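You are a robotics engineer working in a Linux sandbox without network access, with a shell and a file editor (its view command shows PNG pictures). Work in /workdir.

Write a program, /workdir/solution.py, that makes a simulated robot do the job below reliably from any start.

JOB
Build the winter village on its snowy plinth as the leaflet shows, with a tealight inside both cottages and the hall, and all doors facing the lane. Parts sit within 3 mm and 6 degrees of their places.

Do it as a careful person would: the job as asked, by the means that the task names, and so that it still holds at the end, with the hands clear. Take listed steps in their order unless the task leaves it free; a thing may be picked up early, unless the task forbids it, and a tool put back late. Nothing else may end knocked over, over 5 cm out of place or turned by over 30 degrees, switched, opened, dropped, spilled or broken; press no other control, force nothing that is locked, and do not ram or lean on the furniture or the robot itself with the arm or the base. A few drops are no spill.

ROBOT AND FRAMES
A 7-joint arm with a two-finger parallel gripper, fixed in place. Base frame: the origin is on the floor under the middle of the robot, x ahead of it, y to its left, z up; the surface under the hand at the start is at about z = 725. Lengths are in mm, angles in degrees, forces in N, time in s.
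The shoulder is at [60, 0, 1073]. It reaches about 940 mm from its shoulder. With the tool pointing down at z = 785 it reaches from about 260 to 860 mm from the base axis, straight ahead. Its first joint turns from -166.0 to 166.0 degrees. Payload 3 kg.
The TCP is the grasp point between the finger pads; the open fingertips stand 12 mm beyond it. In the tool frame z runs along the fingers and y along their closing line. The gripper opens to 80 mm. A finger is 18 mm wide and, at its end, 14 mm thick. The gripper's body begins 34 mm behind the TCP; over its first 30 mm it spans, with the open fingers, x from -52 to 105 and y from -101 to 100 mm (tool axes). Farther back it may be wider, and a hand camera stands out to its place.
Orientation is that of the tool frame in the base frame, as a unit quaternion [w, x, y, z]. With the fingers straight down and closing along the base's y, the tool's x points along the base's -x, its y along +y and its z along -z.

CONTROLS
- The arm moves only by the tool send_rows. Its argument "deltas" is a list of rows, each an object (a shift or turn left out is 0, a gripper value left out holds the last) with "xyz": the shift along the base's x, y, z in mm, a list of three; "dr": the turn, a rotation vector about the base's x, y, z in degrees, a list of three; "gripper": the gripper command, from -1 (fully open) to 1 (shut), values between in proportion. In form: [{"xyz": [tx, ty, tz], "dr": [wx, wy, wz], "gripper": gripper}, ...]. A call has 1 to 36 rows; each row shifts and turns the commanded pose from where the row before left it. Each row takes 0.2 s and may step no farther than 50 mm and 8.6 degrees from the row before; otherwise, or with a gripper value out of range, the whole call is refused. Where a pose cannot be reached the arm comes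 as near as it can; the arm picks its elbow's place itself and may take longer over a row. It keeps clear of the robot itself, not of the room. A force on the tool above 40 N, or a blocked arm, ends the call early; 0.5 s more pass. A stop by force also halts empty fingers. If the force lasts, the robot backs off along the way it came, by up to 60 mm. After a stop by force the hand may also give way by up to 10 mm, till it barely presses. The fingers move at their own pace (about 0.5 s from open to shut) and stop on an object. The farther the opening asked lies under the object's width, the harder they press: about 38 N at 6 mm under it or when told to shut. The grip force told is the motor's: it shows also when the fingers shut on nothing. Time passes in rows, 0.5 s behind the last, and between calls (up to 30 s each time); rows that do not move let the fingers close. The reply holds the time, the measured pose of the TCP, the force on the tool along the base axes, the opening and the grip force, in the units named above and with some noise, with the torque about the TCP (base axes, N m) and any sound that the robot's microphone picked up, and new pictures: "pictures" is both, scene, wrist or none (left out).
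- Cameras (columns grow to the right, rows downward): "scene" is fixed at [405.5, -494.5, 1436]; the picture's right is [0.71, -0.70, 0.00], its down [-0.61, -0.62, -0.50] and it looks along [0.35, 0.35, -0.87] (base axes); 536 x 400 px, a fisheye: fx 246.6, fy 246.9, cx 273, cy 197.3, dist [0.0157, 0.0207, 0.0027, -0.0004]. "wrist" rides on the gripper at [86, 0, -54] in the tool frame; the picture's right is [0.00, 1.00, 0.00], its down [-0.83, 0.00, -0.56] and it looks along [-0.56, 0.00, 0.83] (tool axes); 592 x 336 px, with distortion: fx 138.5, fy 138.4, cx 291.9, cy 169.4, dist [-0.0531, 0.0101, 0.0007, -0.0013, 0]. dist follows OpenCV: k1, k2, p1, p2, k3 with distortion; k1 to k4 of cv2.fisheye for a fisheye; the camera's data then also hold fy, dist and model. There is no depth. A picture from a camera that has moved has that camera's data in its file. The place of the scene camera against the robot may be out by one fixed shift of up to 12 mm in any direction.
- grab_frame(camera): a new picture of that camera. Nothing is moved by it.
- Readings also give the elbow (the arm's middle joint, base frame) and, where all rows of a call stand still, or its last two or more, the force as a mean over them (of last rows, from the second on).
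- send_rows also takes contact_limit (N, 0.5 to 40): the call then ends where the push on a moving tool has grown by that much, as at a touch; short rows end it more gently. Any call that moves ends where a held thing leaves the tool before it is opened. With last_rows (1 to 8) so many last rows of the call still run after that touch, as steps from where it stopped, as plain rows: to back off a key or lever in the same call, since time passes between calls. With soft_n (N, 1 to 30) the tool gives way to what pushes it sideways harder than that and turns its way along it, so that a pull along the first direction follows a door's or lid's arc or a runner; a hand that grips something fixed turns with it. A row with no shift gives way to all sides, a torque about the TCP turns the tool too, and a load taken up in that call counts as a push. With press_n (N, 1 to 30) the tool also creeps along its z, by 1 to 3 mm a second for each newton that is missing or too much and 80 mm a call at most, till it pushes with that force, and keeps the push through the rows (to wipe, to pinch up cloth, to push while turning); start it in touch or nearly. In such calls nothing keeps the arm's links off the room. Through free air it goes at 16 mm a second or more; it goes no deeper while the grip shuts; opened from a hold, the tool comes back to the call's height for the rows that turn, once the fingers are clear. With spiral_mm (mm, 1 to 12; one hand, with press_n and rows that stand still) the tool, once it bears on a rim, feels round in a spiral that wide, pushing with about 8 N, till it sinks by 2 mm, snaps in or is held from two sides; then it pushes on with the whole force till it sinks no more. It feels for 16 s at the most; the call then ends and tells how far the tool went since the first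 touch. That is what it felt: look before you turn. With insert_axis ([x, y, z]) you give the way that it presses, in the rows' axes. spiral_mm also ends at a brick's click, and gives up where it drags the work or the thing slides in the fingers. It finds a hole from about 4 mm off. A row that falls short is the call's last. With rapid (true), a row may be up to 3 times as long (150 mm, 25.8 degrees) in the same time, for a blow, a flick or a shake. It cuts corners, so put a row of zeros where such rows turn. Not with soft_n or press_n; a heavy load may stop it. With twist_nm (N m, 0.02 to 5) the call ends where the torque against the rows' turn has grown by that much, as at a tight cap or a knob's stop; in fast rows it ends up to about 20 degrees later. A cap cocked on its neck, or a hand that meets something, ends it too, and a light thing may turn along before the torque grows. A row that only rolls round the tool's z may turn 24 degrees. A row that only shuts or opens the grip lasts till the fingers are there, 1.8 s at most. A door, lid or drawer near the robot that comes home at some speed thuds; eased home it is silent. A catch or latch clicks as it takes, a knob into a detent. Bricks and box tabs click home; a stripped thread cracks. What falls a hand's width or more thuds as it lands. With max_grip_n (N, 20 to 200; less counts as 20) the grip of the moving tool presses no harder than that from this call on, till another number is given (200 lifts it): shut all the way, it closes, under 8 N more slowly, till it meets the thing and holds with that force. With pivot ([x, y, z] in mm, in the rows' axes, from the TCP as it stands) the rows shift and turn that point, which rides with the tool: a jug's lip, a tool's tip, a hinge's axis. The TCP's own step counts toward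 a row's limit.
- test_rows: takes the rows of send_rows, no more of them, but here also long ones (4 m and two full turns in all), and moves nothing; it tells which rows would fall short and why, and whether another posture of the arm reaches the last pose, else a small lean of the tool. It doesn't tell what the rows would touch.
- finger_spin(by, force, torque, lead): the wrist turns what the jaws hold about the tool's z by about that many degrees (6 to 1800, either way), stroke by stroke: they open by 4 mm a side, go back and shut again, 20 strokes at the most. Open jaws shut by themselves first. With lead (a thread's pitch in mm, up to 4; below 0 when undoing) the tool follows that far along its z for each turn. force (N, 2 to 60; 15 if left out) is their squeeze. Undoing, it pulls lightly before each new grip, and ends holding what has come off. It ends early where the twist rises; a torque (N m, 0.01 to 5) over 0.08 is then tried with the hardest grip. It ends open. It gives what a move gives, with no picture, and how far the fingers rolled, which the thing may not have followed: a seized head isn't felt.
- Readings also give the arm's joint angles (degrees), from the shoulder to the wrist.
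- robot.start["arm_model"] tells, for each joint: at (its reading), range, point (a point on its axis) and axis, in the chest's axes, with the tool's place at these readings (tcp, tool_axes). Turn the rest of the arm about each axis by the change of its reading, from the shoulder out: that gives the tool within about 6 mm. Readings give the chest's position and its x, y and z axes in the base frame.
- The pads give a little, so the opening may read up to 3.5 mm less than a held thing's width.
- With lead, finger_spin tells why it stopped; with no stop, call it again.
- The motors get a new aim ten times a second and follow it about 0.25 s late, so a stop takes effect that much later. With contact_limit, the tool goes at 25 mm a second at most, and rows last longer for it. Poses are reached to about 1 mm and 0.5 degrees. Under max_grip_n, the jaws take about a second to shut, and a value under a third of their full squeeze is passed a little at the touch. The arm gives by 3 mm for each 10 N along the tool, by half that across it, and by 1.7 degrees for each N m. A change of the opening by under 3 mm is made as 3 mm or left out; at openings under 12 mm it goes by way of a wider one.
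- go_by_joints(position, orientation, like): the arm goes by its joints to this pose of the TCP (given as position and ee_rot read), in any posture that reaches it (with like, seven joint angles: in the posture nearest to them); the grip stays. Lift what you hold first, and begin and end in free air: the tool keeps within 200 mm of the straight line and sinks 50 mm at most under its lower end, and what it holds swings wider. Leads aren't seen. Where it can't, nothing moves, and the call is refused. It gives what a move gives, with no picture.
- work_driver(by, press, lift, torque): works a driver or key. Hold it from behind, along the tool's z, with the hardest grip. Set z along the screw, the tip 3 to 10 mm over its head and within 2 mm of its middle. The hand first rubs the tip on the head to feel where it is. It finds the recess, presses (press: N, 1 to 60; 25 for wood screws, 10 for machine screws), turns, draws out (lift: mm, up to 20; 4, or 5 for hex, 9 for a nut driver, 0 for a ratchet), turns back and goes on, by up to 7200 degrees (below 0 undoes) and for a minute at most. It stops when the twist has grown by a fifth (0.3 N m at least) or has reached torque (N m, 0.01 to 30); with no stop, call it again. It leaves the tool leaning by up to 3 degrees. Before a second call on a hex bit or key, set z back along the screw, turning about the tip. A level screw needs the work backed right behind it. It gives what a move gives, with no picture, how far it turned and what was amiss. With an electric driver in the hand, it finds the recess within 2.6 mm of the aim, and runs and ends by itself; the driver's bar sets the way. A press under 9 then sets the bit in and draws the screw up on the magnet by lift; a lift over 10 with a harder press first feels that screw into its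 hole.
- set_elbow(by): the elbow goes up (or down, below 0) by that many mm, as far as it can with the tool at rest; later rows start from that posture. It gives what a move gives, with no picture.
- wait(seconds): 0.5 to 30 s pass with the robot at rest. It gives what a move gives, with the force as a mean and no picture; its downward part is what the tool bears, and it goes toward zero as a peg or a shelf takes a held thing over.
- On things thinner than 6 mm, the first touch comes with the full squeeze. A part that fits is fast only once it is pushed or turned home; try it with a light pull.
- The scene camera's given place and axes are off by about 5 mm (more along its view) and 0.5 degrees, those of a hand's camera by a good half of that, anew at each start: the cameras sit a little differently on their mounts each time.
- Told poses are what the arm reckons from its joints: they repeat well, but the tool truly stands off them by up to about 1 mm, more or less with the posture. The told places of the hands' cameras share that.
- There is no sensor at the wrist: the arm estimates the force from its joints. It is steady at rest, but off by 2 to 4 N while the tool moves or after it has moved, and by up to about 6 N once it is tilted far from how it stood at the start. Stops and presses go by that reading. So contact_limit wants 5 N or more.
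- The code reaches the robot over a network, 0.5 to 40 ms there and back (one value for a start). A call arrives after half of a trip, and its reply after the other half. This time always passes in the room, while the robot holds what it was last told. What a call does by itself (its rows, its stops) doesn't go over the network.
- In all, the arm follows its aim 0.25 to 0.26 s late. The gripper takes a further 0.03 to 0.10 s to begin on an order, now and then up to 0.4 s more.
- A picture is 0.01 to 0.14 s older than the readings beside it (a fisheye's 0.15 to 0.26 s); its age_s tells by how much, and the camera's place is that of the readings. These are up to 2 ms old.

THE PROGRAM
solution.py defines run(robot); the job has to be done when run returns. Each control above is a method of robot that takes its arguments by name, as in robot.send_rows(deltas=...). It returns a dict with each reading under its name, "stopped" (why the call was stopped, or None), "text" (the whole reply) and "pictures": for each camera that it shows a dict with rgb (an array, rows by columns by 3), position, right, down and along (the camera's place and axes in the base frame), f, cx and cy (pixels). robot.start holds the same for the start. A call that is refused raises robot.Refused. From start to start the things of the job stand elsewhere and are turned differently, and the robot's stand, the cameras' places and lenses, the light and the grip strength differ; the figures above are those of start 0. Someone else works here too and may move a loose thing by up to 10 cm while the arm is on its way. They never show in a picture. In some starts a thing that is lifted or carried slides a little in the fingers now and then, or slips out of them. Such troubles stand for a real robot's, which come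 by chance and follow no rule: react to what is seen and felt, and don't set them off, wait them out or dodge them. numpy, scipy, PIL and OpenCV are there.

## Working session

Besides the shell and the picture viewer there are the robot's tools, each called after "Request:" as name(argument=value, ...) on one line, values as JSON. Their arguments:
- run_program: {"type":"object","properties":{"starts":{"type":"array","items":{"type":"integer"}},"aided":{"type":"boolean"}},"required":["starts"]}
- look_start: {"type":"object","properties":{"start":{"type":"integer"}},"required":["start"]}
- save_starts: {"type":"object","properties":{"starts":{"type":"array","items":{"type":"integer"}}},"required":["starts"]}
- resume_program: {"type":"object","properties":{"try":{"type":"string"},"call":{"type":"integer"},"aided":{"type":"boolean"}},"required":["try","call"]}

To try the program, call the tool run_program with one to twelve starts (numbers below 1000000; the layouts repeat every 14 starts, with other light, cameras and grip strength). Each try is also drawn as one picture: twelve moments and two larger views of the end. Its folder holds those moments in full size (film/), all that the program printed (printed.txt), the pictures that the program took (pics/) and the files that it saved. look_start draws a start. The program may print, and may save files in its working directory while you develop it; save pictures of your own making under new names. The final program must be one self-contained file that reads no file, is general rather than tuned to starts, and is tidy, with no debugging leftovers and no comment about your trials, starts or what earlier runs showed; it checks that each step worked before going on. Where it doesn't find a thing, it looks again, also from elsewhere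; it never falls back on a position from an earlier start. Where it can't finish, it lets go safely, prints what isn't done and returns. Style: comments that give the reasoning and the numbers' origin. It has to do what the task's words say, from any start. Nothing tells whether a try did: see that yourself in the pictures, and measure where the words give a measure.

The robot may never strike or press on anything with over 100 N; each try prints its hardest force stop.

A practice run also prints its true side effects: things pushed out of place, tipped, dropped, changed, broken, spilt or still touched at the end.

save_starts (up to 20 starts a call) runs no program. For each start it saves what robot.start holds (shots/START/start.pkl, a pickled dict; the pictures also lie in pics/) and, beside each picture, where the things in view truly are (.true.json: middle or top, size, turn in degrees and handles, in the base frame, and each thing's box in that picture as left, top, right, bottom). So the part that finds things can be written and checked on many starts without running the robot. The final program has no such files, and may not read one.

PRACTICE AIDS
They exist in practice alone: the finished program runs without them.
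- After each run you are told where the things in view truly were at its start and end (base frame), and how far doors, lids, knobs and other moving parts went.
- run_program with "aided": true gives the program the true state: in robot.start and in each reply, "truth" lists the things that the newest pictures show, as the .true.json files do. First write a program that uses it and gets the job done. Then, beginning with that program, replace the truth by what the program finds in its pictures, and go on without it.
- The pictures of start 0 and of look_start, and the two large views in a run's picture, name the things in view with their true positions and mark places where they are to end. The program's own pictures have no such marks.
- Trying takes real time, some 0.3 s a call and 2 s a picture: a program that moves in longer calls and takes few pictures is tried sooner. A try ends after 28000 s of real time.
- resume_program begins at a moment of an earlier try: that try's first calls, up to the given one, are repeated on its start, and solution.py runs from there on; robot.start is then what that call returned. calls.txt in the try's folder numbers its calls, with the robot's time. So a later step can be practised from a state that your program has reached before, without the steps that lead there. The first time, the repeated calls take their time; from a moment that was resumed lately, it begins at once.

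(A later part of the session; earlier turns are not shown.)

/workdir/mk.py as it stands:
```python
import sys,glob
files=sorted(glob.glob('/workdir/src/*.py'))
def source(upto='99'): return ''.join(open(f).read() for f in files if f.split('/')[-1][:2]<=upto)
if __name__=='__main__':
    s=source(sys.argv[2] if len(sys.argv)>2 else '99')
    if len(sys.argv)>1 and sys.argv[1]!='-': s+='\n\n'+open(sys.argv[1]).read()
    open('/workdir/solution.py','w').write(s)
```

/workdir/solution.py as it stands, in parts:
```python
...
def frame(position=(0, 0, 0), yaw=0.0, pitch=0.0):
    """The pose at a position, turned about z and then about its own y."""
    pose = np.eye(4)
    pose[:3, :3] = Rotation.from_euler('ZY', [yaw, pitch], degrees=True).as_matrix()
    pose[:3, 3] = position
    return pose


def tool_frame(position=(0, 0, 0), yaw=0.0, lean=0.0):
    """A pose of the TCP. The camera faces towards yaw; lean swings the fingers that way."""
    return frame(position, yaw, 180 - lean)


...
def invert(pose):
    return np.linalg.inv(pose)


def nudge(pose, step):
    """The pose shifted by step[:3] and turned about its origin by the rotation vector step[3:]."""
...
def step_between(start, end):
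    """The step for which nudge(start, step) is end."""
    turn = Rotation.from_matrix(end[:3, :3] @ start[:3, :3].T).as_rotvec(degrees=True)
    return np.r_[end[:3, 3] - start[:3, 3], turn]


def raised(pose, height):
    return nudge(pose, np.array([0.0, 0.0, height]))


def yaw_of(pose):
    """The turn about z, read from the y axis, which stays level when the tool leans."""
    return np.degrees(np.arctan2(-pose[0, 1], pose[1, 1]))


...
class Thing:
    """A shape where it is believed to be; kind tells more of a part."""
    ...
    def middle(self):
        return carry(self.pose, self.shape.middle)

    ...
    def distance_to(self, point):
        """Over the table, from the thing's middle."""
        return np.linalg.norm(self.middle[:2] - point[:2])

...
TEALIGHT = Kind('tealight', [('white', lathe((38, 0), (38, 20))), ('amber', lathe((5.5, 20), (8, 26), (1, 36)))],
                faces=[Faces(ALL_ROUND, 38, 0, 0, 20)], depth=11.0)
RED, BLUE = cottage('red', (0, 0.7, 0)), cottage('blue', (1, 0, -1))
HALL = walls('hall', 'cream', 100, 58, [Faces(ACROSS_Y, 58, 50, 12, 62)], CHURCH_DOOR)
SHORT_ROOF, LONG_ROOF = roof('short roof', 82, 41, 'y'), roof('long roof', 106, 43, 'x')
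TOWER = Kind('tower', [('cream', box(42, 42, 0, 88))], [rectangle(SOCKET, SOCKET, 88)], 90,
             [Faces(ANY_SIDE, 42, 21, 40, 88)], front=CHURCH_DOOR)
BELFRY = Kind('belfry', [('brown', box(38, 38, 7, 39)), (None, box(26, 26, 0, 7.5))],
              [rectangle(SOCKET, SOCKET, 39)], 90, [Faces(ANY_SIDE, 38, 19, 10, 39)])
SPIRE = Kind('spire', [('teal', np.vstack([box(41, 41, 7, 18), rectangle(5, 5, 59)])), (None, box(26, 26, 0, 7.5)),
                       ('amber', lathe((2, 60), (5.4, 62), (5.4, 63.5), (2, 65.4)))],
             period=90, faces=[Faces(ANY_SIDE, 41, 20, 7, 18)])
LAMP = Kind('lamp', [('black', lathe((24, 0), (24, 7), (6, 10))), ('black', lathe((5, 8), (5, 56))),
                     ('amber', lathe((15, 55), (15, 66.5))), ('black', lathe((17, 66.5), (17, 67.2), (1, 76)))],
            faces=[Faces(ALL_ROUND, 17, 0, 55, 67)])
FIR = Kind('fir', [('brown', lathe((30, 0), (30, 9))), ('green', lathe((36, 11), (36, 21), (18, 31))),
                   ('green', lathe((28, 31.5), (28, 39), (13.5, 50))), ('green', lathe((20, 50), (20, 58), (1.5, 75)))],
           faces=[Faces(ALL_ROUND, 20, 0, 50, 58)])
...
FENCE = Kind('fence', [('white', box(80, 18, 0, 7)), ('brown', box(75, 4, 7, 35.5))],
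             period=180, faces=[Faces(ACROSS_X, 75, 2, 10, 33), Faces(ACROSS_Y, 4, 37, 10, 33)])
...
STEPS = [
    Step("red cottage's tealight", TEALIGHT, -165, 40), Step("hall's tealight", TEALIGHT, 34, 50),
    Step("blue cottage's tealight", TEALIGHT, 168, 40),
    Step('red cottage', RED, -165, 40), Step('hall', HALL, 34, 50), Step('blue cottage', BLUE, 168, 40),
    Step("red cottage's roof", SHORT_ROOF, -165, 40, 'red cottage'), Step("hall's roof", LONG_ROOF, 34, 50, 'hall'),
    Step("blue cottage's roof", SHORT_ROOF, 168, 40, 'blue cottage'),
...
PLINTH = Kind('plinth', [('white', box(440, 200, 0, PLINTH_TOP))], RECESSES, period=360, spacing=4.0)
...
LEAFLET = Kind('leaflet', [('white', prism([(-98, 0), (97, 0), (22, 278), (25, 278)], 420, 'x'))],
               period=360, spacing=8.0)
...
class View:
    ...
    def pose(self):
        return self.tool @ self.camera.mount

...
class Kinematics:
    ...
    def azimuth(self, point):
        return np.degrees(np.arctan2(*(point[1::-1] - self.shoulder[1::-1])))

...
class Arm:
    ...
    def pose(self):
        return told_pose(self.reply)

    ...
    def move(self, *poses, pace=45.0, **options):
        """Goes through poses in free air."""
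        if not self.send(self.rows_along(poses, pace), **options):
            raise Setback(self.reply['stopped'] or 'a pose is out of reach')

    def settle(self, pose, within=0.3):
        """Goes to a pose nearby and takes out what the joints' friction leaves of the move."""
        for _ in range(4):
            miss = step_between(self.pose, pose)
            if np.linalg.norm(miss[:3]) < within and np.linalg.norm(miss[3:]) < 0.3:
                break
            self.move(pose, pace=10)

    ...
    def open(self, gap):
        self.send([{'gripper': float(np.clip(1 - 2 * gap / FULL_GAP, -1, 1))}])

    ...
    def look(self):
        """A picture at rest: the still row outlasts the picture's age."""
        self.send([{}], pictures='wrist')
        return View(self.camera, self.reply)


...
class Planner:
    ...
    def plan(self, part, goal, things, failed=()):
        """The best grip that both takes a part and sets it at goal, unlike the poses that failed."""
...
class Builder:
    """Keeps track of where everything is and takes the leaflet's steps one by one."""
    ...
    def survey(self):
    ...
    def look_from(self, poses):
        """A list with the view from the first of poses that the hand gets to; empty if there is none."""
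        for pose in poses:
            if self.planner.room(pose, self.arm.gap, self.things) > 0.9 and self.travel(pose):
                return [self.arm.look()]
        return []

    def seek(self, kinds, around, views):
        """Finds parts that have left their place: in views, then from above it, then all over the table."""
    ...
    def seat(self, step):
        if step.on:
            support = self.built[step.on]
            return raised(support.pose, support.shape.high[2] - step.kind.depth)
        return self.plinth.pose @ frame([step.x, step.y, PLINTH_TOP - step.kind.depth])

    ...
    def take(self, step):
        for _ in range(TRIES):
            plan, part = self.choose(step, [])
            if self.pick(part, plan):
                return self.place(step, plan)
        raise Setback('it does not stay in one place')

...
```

View /workdir/v/a.png

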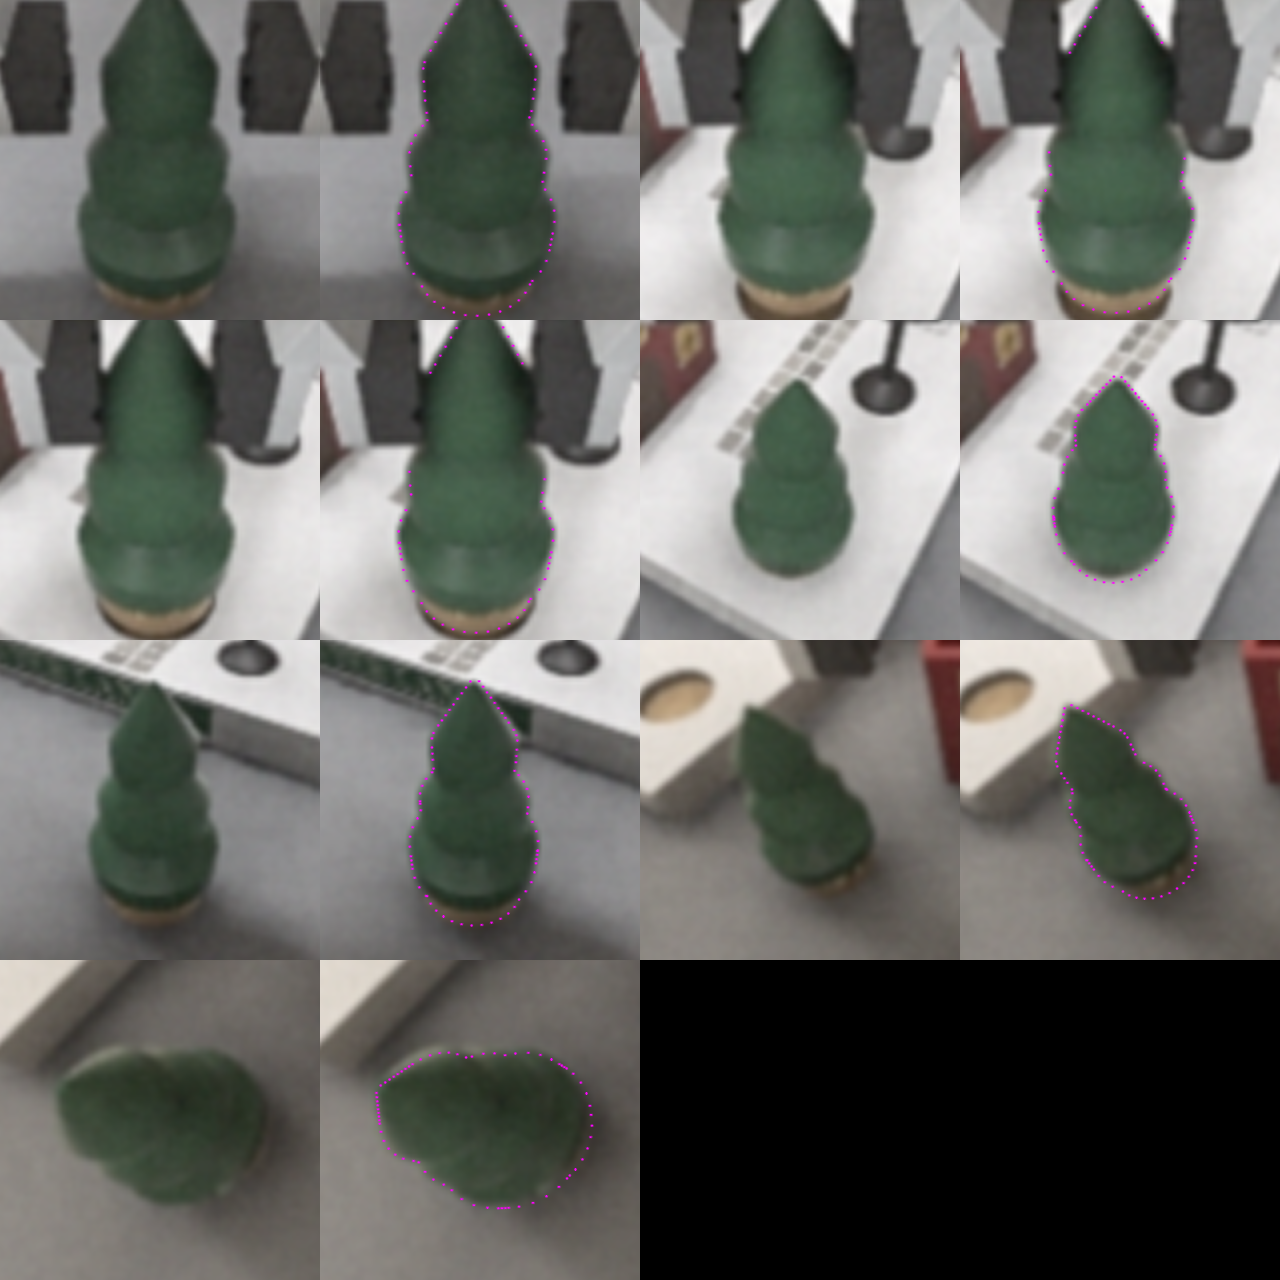

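```bash
cd /workdir; cat > sub.py <<'E'
def sub(f,a,b):
    f=f if '/' in f or f.endswith('.py') else __import__('glob').glob(f'/workdir/src/{f}*')[0]
    s=open(f).read(); assert s.count(a)==1,(f,a[:60],s.count(a)); open(f,'w').write(s.replace(a,b))
E
python - <<'E'
from sub import sub
sub('50','''    def settle(self, pose, within=0.3):
        """Goes to a pose nearby and takes out what the joints' friction leaves of the move."""
        for _ in range(4):
            miss = step_between(self.pose, pose)
            if np.linalg.norm(miss[:3]) < within and np.linalg.norm(miss[3:]) < 0.3:
''','''    def settle(self, pose, within):
        """Goes to a pose nearby, as closely as the joints' friction (about half a millimetre) lets it."""
        for _ in range(3):
            miss = step_between(self.pose, pose)
            if np.linalg.norm(miss[:3]) < within and np.linalg.norm(miss[3:]) < 0.6:
''')
sub('70','arm.settle(part.pose @ plan.grip)','arm.settle(part.pose @ plan.grip, within=1.0)')
sub('70','within=0.25)','within=1.5 if height else 0.55)')
sub('70','''            self.seek([part.kind], part.middle, [view])
        return not gone
''','''            self.seek([part.kind], part.middle, [view])
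        return all(any(other.kind is part.kind and other.distance_to(part.middle) < 5 for other in self.loose)
                   for part in gone) and not gone
''') if 0 else None
E
cat > x_stat.py <<'E'
import pickle, traceback, time
np.set_printoptions(suppress=True,precision=1,linewidth=200)
DBG=open('debug.txt','w')
def dbg(*a): print(*a,file=DBG,flush=True)
NAMES={'snowy plinth':PLINTH,'battery tealight':TEALIGHT,'red cottage':RED,'blue cottage':BLUE,'short snowy roof':SHORT_ROOF,'long snowy roof':LONG_ROOF,'cream church hall':HALL,'cream church tower':TOWER,'brown belfry':BELFRY,'teal spire':SPIRE,'green wooden fir':FIR,'black lamp post':LAMP,'brown picket fence':FENCE,'winter village leaflet':LEAFLET}
class Spy:
    def __init__(s,robot): s.r=robot; s.start=robot.start; s.Refused=robot.Refused; s.log=[]; s.n=0; s.tag=''
    def __getattr__(s,name):
        def call(**k):
            r=getattr(s.r,name)(**k); s.n+=1
            if name!='test_rows':
                s.log.append((name,dict(k,tag=s.tag),r))
                extra=[l for l in r['text'].split('\n') if l.split(':')[0] not in ('t','position','ee_rot','wrist_force','wrist_torque','finger_gap','finger_force','joint angles','elbow','chest position','chest axes','truth') and 'pics/' not in l and 'joints allow' not in l and not l.startswith('truth') and 'mean' not in l]
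                if r['stopped'] or extra: dbg('   [',s.n,name,'t',r['t'],r['stopped'],extra,r['position'],r['wrist_force'],r['finger_gap'],']')
            return r
        return call
def lean(p): return round(np.degrees(np.arcsin((frame(yaw=-yaw_of(p))@p)[0,2])))
def true_of(reply,thing,far=40):
    c=[t for t in reply.get('truth',[]) if NAMES.get(t['name']) is thing.kind]
    if not c: return None
    t=min(c,key=lambda t:np.linalg.norm(np.array(t['centre'])-thing.middle))
    return t if np.linalg.norm(np.array(t['centre'])-thing.middle)<far else None
def err(reply,thing):
    t=true_of(reply,thing)
    if t is None: return 'no truth'
    P=360 if thing.kind.front else thing.kind.period
    return f"err {thing.middle[:2]-t['centre'][:2]} z {thing.pose[2,3]-t['foot_top_z'][0]:.1f} yaw {((yaw_of(thing.pose)-t['yaw']+P/2)%P-P/2 if P else 0):.1f} tilt {t['tilt']}"
def wrapm(name,after):
    f=getattr(Builder,name)
    def g(self,*a,**k):
        r=f(self,*a,**k); after(self,r,*a); return r
    setattr(Builder,name,g)
wrapm('survey',lambda b,r:dbg('survey',len(b.loose),'level',round(b.level,2),'mount',step_between(b.arm.camera.told_mount,b.arm.camera.mount).round(2).tolist(),'plinth',err(b.arm.reply,b.plinth)))
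def picked(b,r,part,plan):
    dbg(f' pick {part.kind.name} call {b.arm.robot.n} t {b.arm.reply["t"]} {r} merit {plan.merit:.2f} lean {lean(plan.grip)} h {plan.grip[2,3]:.0f} gap {b.arm.gap} of {plan.width}')
    if r:
        b.arm.robot.tag='ref'; b.arm.look(); b.arm.robot.tag=''
wrapm('pick',picked)
wrapm('place',lambda b,r,step,plan:dbg(f' placed {step.name} call {b.arm.robot.n} t {b.arm.reply["t"]} off',step_between(b.seat(step),b.built[step.name].pose)[:3],err(b.arm.reply,b.built[step.name])))
wrapm('seek',lambda b,r,kinds,around,views:dbg('   SEEK',[k.name for k in kinds],around,len(b.loose),'now',b.loose[-1].middle,'call',b.arm.robot.n))
def check_hold(b,view):
    b.held.pose=view.tool@b.hold; t=true_of(b.arm.reply,b.held)
    b.arm.robot.log[-1][1].update(tag='hold',hold=b.hold.copy(),kind=b.held.kind.name)
    if t:
        d=b.held.middle-t['centre']; d[2]=b.held.pose[2,3]-t['foot_top_z'][0]
        if np.abs(d).max()>1.8 or t['tilt']>0:
            dbg('   SLID',b.held.kind.name,'call',b.arm.robot.n,err(b.arm.reply,b.held),'gap',b.arm.gap,'tool yaw',round(yaw_of(view.tool)),t['centre'],t['foot_top_z'])
            b.held.pose=nudge(b.held.pose,-d); b.hold=invert(view.tool)@b.held.pose
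Builder.check_hold=check_hold
def build(b):
    b.survey(); arm=b.arm
    for step in STEPS:
        if step.on and step.on not in b.built: continue
        for attempt in range(3):
            try: b.take(step); break
            except Setback as e:
                dbg('SETBACK',step.name,e,'call',arm.robot.n,'t',arm.reply['t'],arm.reply['position'],arm.gap)
                part=b.held
                if part is None:
                    arm.open(min(80,arm.gap+8)); arm.move(raised(arm.pose,max(0,b.level+150-arm.pose[2,3])))
                    if 'room' in str(e): break
                    continue
                part.pose=arm.pose@b.hold; dbg('  held at',part.middle); b.held=None
                arm.open(min(80,arm.gap+10)); arm.robot.tag='drop'; arm.look()
                arm.move(raised(arm.pose,max(0,b.level+170-arm.pose[2,3]))); arm.look()
                for tw in (-60,60): b.look_from([tool_frame([*part.middle[:2],b.level+170],arm.kinematics.azimuth(part.middle)+tw)])
                arm.robot.tag=''
                t=true_of(arm.reply,part,250); dbg('  landed',t)
                if t and t['tilt']<2 and t['foot_top_z'][0]<727:
                    b.loose.append(p:=Thing(part.kind,frame([*t['centre'][:2],b.level],t['yaw']))); b.sightings[p]=[]
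                else: break
def run(robot):
    spy=Spy(robot); t0=time.process_time(); b=Builder(spy)
    try: build(b)
    except Exception: traceback.print_exc(file=DBG)
    print('cpu',round(time.process_time()-t0),'built',len(b.built),'calls',spy.n)
    pickle.dump((robot.start,spy.log),open('log.pkl','wb')); DBG.close()
E
python mk.py x_stat.py; python -c "exec(open('solution.py').read())"; rm -f debug.txt
```

```text
(no output)
```

Request:
run_program(starts=[28,29,30,31,32,33,34,35,36,37,39,40], aided=true)

```text
start 28: the program ran to its end; ended at 808 s after 429 calls; force stops 1, the hardest at 40 N; side effects: none; picture: runs/018_start28/film.png
truly, at the start (base frame, mm): snowy plinth middle [424.0, 363.0, 736.0], turned -46.0 degrees; battery tealight middle [512.0, 522.0, 743.0], turned 78.0 degrees; red cottage middle [731.0, 60.0, 756.0], turned -147.0 degrees; short snowy roof middle [864.0, 290.0, 754.0], turned -41.0 degrees; battery tealight middle [438.0, 546.0, 743.0], turned 130.0 degrees; cream church hall middle [171.0, 390.0, 756.0], turned 136.0 degrees; long snowy roof middle [219.0, 645.0, 755.0], turned -60.0 degrees; battery tealight middle [758.0, 297.0, 743.0], turned 134.0 degrees; blue cottage middle [327.0, 681.0, 756.0], turned 59.0 degrees; short snowy roof middle [608.0, 21.0, 754.0], turned 131.0 degrees; cream church tower middle [-12.0, 661.0, 769.0], turned -57.0 degrees; brown belfry middle [181.0, 533.0, 744.0], turned 1.0 degrees; teal spire middle [43.0, 601.0, 756.0], turned -3.0 degrees; green wooden fir middle [641.0, 175.0, 762.0], turned 132.0 degrees; green wooden fir middle [701.0, -56.0, 762.0], turned 30.0 degrees; green wooden fir middle [873.0, 72.0, 762.0], turned -102.0 degrees
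truly, at the end (base frame, mm): snowy plinth middle [424.0, 363.0, 736.0], turned -46.0 degrees; red cottage middle [338.0, 510.0, 771.0], turned -46.0 degrees; short snowy roof middle [569.0, 270.0, 824.0], turned -46.0 degrees; cream church hall middle [482.0, 374.0, 771.0], turned -46.0 degrees; long snowy roof middle [482.0, 374.0, 825.0], turned -46.0 degrees; blue cottage middle [569.0, 270.0, 771.0], turned -46.0 degrees; short snowy roof middle [338.0, 511.0, 824.0], turned 134.0 degrees; cream church tower middle [416.0, 442.0, 784.0], turned -46.0 degrees; brown belfry middle [416.0, 443.0, 840.0], turned 134.0 degrees; teal spire middle [416.0, 443.0, 884.0], turned -46.0 degrees; green wooden fir middle [508.0, 187.0, 777.0], turned 146.0 degrees; green wooden fir middle [247.0, 457.0, 777.0], turned -28.0 degrees; green wooden fir middle [485.0, 271.0, 777.0], turned -118.0 degrees; black lamp post middle [297.0, 405.0, 777.0], turned -12.0 degrees; black lamp post middle [427.0, 262.0, 777.0], turned -82.0 degrees; brown picket fence middle [573.0, 445.0, 744.0], turned 27.0 degrees
cpu 92 built 17 calls 429

start 29: the program ran to its end; ended at 719 s after 405 calls; force stops 0; side effects: none; picture: runs/018_start29/film.png
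truly, at the start (base frame, mm): snowy plinth middle [458.0, 354.0, 736.0], turned -45.0 degrees; battery tealight middle [424.0, 603.0, 743.0], turned 20.0 degrees; red cottage middle [640.0, 95.0, 756.0], turned -89.0 degrees; short snowy roof middle [761.0, 190.0, 754.0], turned 46.0 degrees; battery tealight middle [573.0, 464.0, 743.0], turned -76.0 degrees; cream church hall middle [50.0, 570.0, 756.0], turned 5.0 degrees; long snowy roof middle [185.0, 530.0, 755.0], turned 42.0 degrees; battery tealight middle [620.0, 406.0, 743.0], turned -138.0 degrees; blue cottage middle [288.0, 654.0, 756.0], turned -26.0 degrees; short snowy roof middle [677.0, -58.0, 754.0], turned 179.0 degrees; cream church tower middle [210.0, 787.0, 769.0], turned -53.0 degrees; brown belfry middle [444.0, 676.0, 744.0], turned -115.0 degrees; teal spire middle [414.0, 773.0, 756.0], turned -116.0 degrees; green wooden fir middle [402.0, 176.0, 762.0], turned 179.0 degrees; green wooden fir middle [496.0, 65.0, 762.0], turned 94.0 degrees; green wooden fir middle [585.0, -13.0, 762.0], turned -16.0 degrees
truly, at the end (base frame, mm): snowy plinth middle [458.0, 354.0, 736.0], turned -45.0 degrees; red cottage middle [370.0, 498.0, 771.0], turned -45.0 degrees; short snowy roof middle [605.0, 264.0, 824.0], turned -45.0 degrees; cream church hall middle [518.0, 366.0, 771.0], turned -45.0 degrees; long snowy roof middle [518.0, 366.0, 825.0], turned 135.0 degrees; blue cottage middle [605.0, 264.0, 771.0], turned -45.0 degrees; short snowy roof middle [370.0, 498.0, 824.0], turned 136.0 degrees; cream church tower middle [450.0, 432.0, 784.0], turned -45.0 degrees; brown belfry middle [450.0, 433.0, 840.0], turned 45.0 degrees; teal spire middle [430.0, 694.0, 756.0], turned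 -121.0 degrees; green wooden fir middle [521.0, 263.0, 777.0], turned 134.0 degrees; green wooden fir middle [546.0, 180.0, 777.0], turned 139.0 degrees; green wooden fir middle [280.0, 444.0, 777.0], turned -75.0 degrees; black lamp post middle [463.0, 252.0, 777.0], turned -85.0 degrees; black lamp post middle [331.0, 393.0, 777.0], turned 77.0 degrees; brown picket fence middle [389.0, 335.0, 759.0], turned -45.0 degrees
cpu 80 built 17 calls 405

start 30: the program ran to its end; ended at 673 s after 374 calls; force stops 0; side effects: none; picture: runs/018_start30/film.png
truly, at the start (base frame, mm): snowy plinth middle [392.0, -93.0, 736.0], turned 97.0 degrees; battery tealight middle [662.0, 42.0, 743.0], turned -67.0 degrees; red cottage middle [372.0, -421.0, 756.0], turned 96.0 degrees; short snowy roof middle [588.0, -627.0, 754.0], turned 124.0 degrees; battery tealight middle [618.0, -71.0, 743.0], turned 142.0 degrees; cream church hall middle [383.0, 416.0, 756.0], turned 144.0 degrees; long snowy roof middle [413.0, 281.0, 755.0], turned -26.0 degrees; battery tealight middle [661.0, -231.0, 743.0], turned 43.0 degrees; blue cottage middle [584.0, 152.0, 756.0], turned -20.0 degrees; short snowy roof middle [670.0, -442.0, 754.0], turned 91.0 degrees; cream church tower middle [576.0, 374.0, 769.0], turned -59.0 degrees; brown belfry middle [296.0, 219.0, 744.0], turned 158.0 degrees; teal spire middle [531.0, 265.0, 756.0], turned 60.0 degrees; green wooden fir middle [544.0, -393.0, 762.0], turned -76.0 degrees; green wooden fir middle [454.0, -512.0, 762.0], turned -179.0 degrees; green wooden fir middle [564.0, -169.0, 762.0], turned 60.0 degrees
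truly, at the end (base frame, mm): snowy plinth middle [392.0, -93.0, 736.0], turned 97.0 degrees; battery tealight middle [662.0, 42.0, 743.0], turned -67.0 degrees; red cottage middle [373.0, -262.0, 771.0], turned 98.0 degrees; short snowy roof middle [588.0, -627.0, 754.0], turned 124.0 degrees; cream church hall middle [338.0, -66.0, 771.0], turned 97.0 degrees; long snowy roof middle [338.0, -65.0, 825.0], turned -83.0 degrees; battery tealight middle [661.0, -231.0, 743.0], turned 43.0 degrees; blue cottage middle [600.0, 117.0, 756.0], turned -21.0 degrees; short snowy roof middle [373.0, -262.0, 824.0], turned 98.0 degrees; cream church tower middle [350.0, -161.0, 784.0], turned 97.0 degrees; brown belfry middle [350.0, -161.0, 840.0], turned -173.0 degrees; teal spire middle [350.0, -160.0, 884.0], turned 7.0 degrees; green wooden fir middle [398.0, 17.0, 777.0], turned -69.0 degrees; green wooden fir middle [430.0, 98.0, 777.0], turned 128.0 degrees; green wooden fir middle [477.0, -274.0, 777.0], turned 158.0 degrees; black lamp post middle [468.0, -202.0, 777.0], turned 155.0 degrees
cpu 78 built 14 calls 374

start 31: the program ran to its end; ended at 767 s after 392 calls; force stops 0; side effects: none; picture: runs/018_start31/film.png
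truly, at the start (base frame, mm): snowy plinth middle [391.0, -161.0, 736.0], turned 87.0 degrees; battery tealight middle [629.0, -44.0, 743.0], turned 17.0 degrees; red cottage middle [642.0, -633.0, 756.0], turned -21.0 degrees; short snowy roof middle [336.0, -564.0, 754.0], turned -26.0 degrees; battery tealight middle [583.0, -125.0, 743.0], turned 174.0 degrees; cream church hall middle [312.0, 224.0, 756.0], turned 31.0 degrees; long snowy roof middle [478.0, 163.0, 755.0], turned -61.0 degrees; battery tealight middle [587.0, -342.0, 743.0], turned -122.0 degrees; blue cottage middle [679.0, 285.0, 756.0], turned 82.0 degrees; short snowy roof middle [414.0, -675.0, 754.0], turned 89.0 degrees; cream church tower middle [316.0, 350.0, 769.0], turned 3.0 degrees; brown belfry middle [610.0, 59.0, 744.0], turned -127.0 degrees; teal spire middle [567.0, 337.0, 756.0], turned -14.0 degrees; green wooden fir middle [641.0, -439.0, 762.0], turned -22.0 degrees; green wooden fir middle [594.0, -537.0, 762.0], turned -91.0 degrees; green wooden fir middle [718.0, -542.0, 762.0], turned 166.0 degrees
truly, at the end (base frame, mm): snowy plinth middle [391.0, -161.0, 736.0], turned 87.0 degrees; battery tealight middle [629.0, -44.0, 743.0], turned 17.0 degrees; red cottage middle [642.0, -633.0, 756.0], turned -21.0 degrees; short snowy roof middle [360.0, 8.0, 824.0], turned -93.0 degrees; battery tealight middle [344.0, -325.0, 753.0], turned -156.0 degrees; cream church hall middle [343.0, -125.0, 771.0], turned 87.0 degrees; long snowy roof middle [343.0, -125.0, 825.0], turned 87.0 degrees; battery tealight middle [587.0, -342.0, 743.0], turned -122.0 degrees; blue cottage middle [359.0, 8.0, 771.0], turned 87.0 degrees; short snowy roof middle [414.0, -675.0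, 754.0], turned 89.0 degrees; cream church tower middle [339.0, -221.0, 784.0], turned 87.0 degrees; brown belfry middle [339.0, -222.0, 840.0], turned -93.0 degrees; teal spire middle [541.0, 149.0, 757.0], turned -32.0 degrees; green wooden fir middle [416.0, -54.0, 777.0], turned 127.0 degrees; green wooden fir middle [444.0, -355.0, 777.0], turned -18.0 degrees; green wooden fir middle [462.0, 21.0, 777.0], turned 4.0 degrees
cpu 110 built 11 calls 392

start 32: the program ran to its end; ended at 698 s after 393 calls; force stops 0; side effects: none; picture: runs/018_start32/film.png
truly, at the start (base frame, mm): snowy plinth middle [511.0, -100.0, 736.0], turned -90.0 degrees; battery tealight middle [688.0, -105.0, 743.0], turned 36.0 degrees; red cottage middle [528.0, -398.0, 756.0], turned -58.0 degrees; short snowy roof middle [739.0, -398.0, 754.0], turned 158.0 degrees; battery tealight middle [670.0, -31.0, 743.0], turned 10.0 degrees; cream church hall middle [353.0, 286.0, 756.0], turned -82.0 degrees; long snowy roof middle [757.0, 248.0, 755.0], turned 60.0 degrees; battery tealight middle [664.0, -261.0, 743.0], turned 118.0 degrees; blue cottage middle [675.0, 69.0, 756.0], turned -180.0 degrees; short snowy roof middle [368.0, -510.0, 754.0], turned 138.0 degrees; cream church tower middle [359.0, 1.0, 769.0], turned -119.0 degrees; brown belfry middle [530.0, 270.0, 744.0], turned 4.0 degrees; teal spire middle [485.0, 333.0, 756.0], turned 92.0 degrees; green wooden fir middle [431.0, -380.0, 762.0], turned 24.0 degrees; green wooden fir middle [639.0, -452.0, 762.0], turned 144.0 degrees; green wooden fir middle [557.0, -502.0, 762.0], turned -150.0 degrees
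truly, at the end (base frame, mm): snowy plinth middle [511.0, -100.0, 736.0], turned -90.0 degrees; red cottage middle [551.0, 65.0, 771.0], turned -90.0 degrees; short snowy roof middle [552.0, 65.0, 824.0], turned 90.0 degrees; battery tealight middle [670.0, -31.0, 743.0], turned 10.0 degrees; cream church hall middle [561.0, -135.0, 771.0], turned -90.0 degrees; long snowy roof middle [561.0, -134.0, 825.0], turned 90.0 degrees; blue cottage middle [551.0, -268.0, 771.0], turned -90.0 degrees; short snowy roof middle [552.0, -267.0, 824.0], turned 90.0 degrees; cream church tower middle [561.0, -38.0, 784.0], turned -90.0 degrees; brown belfry middle [561.0, -38.0, 840.0], turned 179.0 degrees; teal spire middle [562.0, -37.0, 884.0], turned 89.0 degrees; green wooden fir middle [491.0, -208.0, 777.0], turned 9.0 degrees; green wooden fir middle [449.0, -285.0, 777.0], turned -156.0 degrees; green wooden fir middle [448.0, 89.0, 777.0], turned 151.0 degrees; black lamp post middle [448.0, 18.0, 777.0], turned -128.0 degrees; black lamp post middle [443.0, -176.0, 777.0], turned 177.0 degrees
cpu 80 built 17 calls 393

start 33: the simulator could not run this start; take another

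start 34: the simulator could not run this start; take another

start 35: the program ran to its end; ended at 763 s after 418 calls; force stops 0; side effects: none; picture: runs/018_start35/film.png
truly, at the start (base frame, mm): snowy plinth middle [484.0, 259.0, 736.0], turned -44.0 degrees; battery tealight middle [240.0, 623.0, 743.0], turned 121.0 degrees; red cottage middle [946.0, 54.0, 756.0], turned -147.0 degrees; short snowy roof middle [827.0, 219.0, 754.0], turned 48.0 degrees; battery tealight middle [737.0, 124.0, 743.0], turned -13.0 degrees; cream church hall middle [272.0, 220.0, 756.0], turned 158.0 degrees; long snowy roof middle [416.0, 706.0, 755.0], turned -18.0 degrees; battery tealight middle [545.0, 418.0, 743.0], turned 35.0 degrees; blue cottage middle [308.0, 471.0, 756.0], turned 136.0 degrees; short snowy roof middle [659.0, -98.0, 754.0], turned 78.0 degrees; cream church tower middle [67.0, 662.0, 769.0], turned -33.0 degrees; brown belfry middle [178.0, 386.0, 744.0], turned 105.0 degrees; teal spire middle [193.0, 470.0, 756.0], turned -96.0 degrees; green wooden fir middle [405.0, 65.0, 762.0], turned -153.0 degrees; green wooden fir middle [650.0, 306.0, 762.0], turned 156.0 degrees; green wooden fir middle [729.0, -45.0, 762.0], turned 151.0 degrees
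truly, at the end (base frame, mm): snowy plinth middle [484.0, 259.0, 736.0], turned -44.0 degrees; red cottage middle [394.0, 403.0, 771.0], turned -45.0 degrees; short snowy roof middle [632.0, 171.0, 824.0], turned -45.0 degrees; cream church hall middle [543.0, 272.0, 771.0], turned -45.0 degrees; long snowy roof middle [543.0, 272.0, 825.0], turned 135.0 degrees; blue cottage middle [632.0, 170.0, 771.0], turned -45.0 degrees; short snowy roof middle [394.0, 404.0, 824.0], turned 135.0 degrees; cream church tower middle [475.0, 339.0, 784.0], turned -45.0 degrees; brown belfry middle [475.0, 340.0, 840.0], turned -45.0 degrees; green wooden fir middle [572.0, 85.0, 777.0], turned -107.0 degrees; green wooden fir middle [548.0, 169.0, 777.0], turned -71.0 degrees; green wooden fir middle [305.0, 348.0, 777.0], turned 88.0 degrees; black lamp post middle [489.0, 158.0, 778.0], turned 98.0 degrees; brown picket fence middle [415.0, 239.0, 759.0], turned 136.0 degrees; winter village leaflet middle [668.0, 527.0, 858.0], turned -45.0 degrees
cpu 88 built 18 calls 418

start 36: the program ran to its end; ended at 729 s after 399 calls; force stops 1, the hardest at 40 N; side effects: none; picture: runs/018_start36/film.png
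truly, at the start (base frame, mm): snowy plinth middle [433.0, 250.0, 736.0], turned -40.0 degrees; battery tealight middle [599.0, 387.0, 743.0], turned -121.0 degrees; red cottage middle [822.0, 84.0, 756.0], turned 30.0 degrees; short snowy roof middle [678.0, 64.0, 754.0], turned -87.0 degrees; battery tealight middle [396.0, 584.0, 743.0], turned 179.0 degrees; cream church hall middle [167.0, 460.0, 756.0], turned -34.0 degrees; long snowy roof middle [279.0, 554.0, 755.0], turned -171.0 degrees; battery tealight middle [457.0, 451.0, 743.0], turned -149.0 degrees; blue cottage middle [362.0, 779.0, 756.0], turned 47.0 degrees; short snowy roof middle [692.0, -86.0, 754.0], turned -76.0 degrees; cream church tower middle [220.0, 631.0, 769.0], turned -51.0 degrees; brown belfry middle [47.0, 460.0, 744.0], turned 134.0 degrees; teal spire middle [39.0, 545.0, 756.0], turned 49.0 degrees; green wooden fir middle [754.0, -11.0, 762.0], turned 177.0 degrees; green wooden fir middle [814.0, 338.0, 762.0], turned 21.0 degrees; green wooden fir middle [675.0, 282.0, 762.0], turned -113.0 degrees
truly, at the end (base frame, mm): snowy plinth middle [433.0, 250.0, 736.0], turned -40.0 degrees; red cottage middle [333.0, 387.0, 771.0], turned -40.0 degrees; short snowy roof middle [589.0, 174.0, 824.0], turned -40.0 degrees; cream church hall middle [491.0, 268.0, 771.0], turned -40.0 degrees; long snowy roof middle [490.0, 268.0, 825.0], turned 141.0 degrees; blue cottage middle [588.0, 174.0, 771.0], turned -40.0 degrees; short snowy roof middle [333.0, 387.0, 824.0], turned -40.0 degrees; cream church tower middle [417.0, 329.0, 784.0], turned -40.0 degrees; brown belfry middle [417.0, 328.0, 840.0], turned -40.0 degrees; teal spire middle [417.0, 329.0, 884.0], turned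 -39.0 degrees; green wooden fir middle [247.0, 325.0, 777.0], turned 122.0 degrees; green wooden fir middle [535.0, 85.0, 777.0], turned 41.0 degrees; green wooden fir middle [503.0, 165.0, 777.0], turned -153.0 degrees; black lamp post middle [303.0, 278.0, 777.0], turned 85.0 degrees; black lamp post middle [447.0, 150.0, 777.0], turned 126.0 degrees; brown picket fence middle [931.0, 13.0, 744.0], turned -139.0 degrees
cpu 86 built 17 calls 399

start 37: the program ran to its end; ended at 814 s after 442 calls; force stops 1, the hardest at 40 N; side effects: none; picture: runs/018_start37/film.png
truly, at the start (base frame, mm): snowy plinth middle [451.0, -14.0, 736.0], turned -92.0 degrees; battery tealight middle [648.0, 202.0, 743.0], turned 21.0 degrees; red cottage middle [359.0, -523.0, 756.0], turned 44.0 degrees; short snowy roof middle [476.0, -386.0, 754.0], turned 32.0 degrees; battery tealight middle [631.0, 111.0, 743.0], turned -13.0 degrees; cream church hall middle [334.0, 282.0, 756.0], turned -33.0 degrees; long snowy roof middle [673.0, 320.0, 755.0], turned 104.0 degrees; battery tealight middle [708.0, -336.0, 743.0], turned 121.0 degrees; blue cottage middle [471.0, 302.0, 756.0], turned -178.0 degrees; short snowy roof middle [695.0, -480.0, 754.0], turned -168.0 degrees; cream church tower middle [328.0, 414.0, 769.0], turned -91.0 degrees; brown belfry middle [372.0, 506.0, 744.0], turned -94.0 degrees; teal spire middle [458.0, 464.0, 756.0], turned -50.0 degrees; green wooden fir middle [763.0, -264.0, 762.0], turned 92.0 degrees; green wooden fir middle [302.0, -194.0, 762.0], turned -178.0 degrees; green wooden fir middle [366.0, -437.0, 762.0], turned -161.0 degrees
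truly, at the end (base frame, mm): snowy plinth middle [451.0, -15.0, 736.0], turned -92.0 degrees; red cottage middle [498.0, 148.0, 771.0], turned -92.0 degrees; short snowy roof middle [498.0, 148.0, 824.0], turned 88.0 degrees; cream church hall middle [500.0, -52.0, 771.0], turned -92.0 degrees; long snowy roof middle [501.0, -52.0, 825.0], turned 88.0 degrees; blue cottage middle [485.0, -185.0, 771.0], turned -92.0 degrees; short snowy roof middle [485.0, -185.0, 824.0], turned -92.0 degrees; cream church tower middle [503.0, 45.0, 784.0], turned -92.0 degrees; brown belfry middle [503.0, 46.0, 840.0], turned -93.0 degrees; green wooden fir middle [382.0, -198.0, 777.0], turned 72.0 degrees; green wooden fir middle [427.0, -122.0, 777.0], turned 119.0 degrees; green wooden fir middle [397.0, 177.0, 777.0], turned 151.0 degrees; black lamp post middle [394.0, 105.0, 777.0], turned 39.0 degrees; black lamp post middle [381.0, -88.0, 777.0], turned 134.0 degrees; brown picket fence middle [390.0, 22.0, 759.0], turned 88.0 degrees; winter village leaflet middle [788.0, 4.0, 858.0], turned -91.0 degrees
cpu 85 built 18 calls 442

start 39: the simulator could not run this start; take another

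start 40: the simulator could not run this start; take another
```

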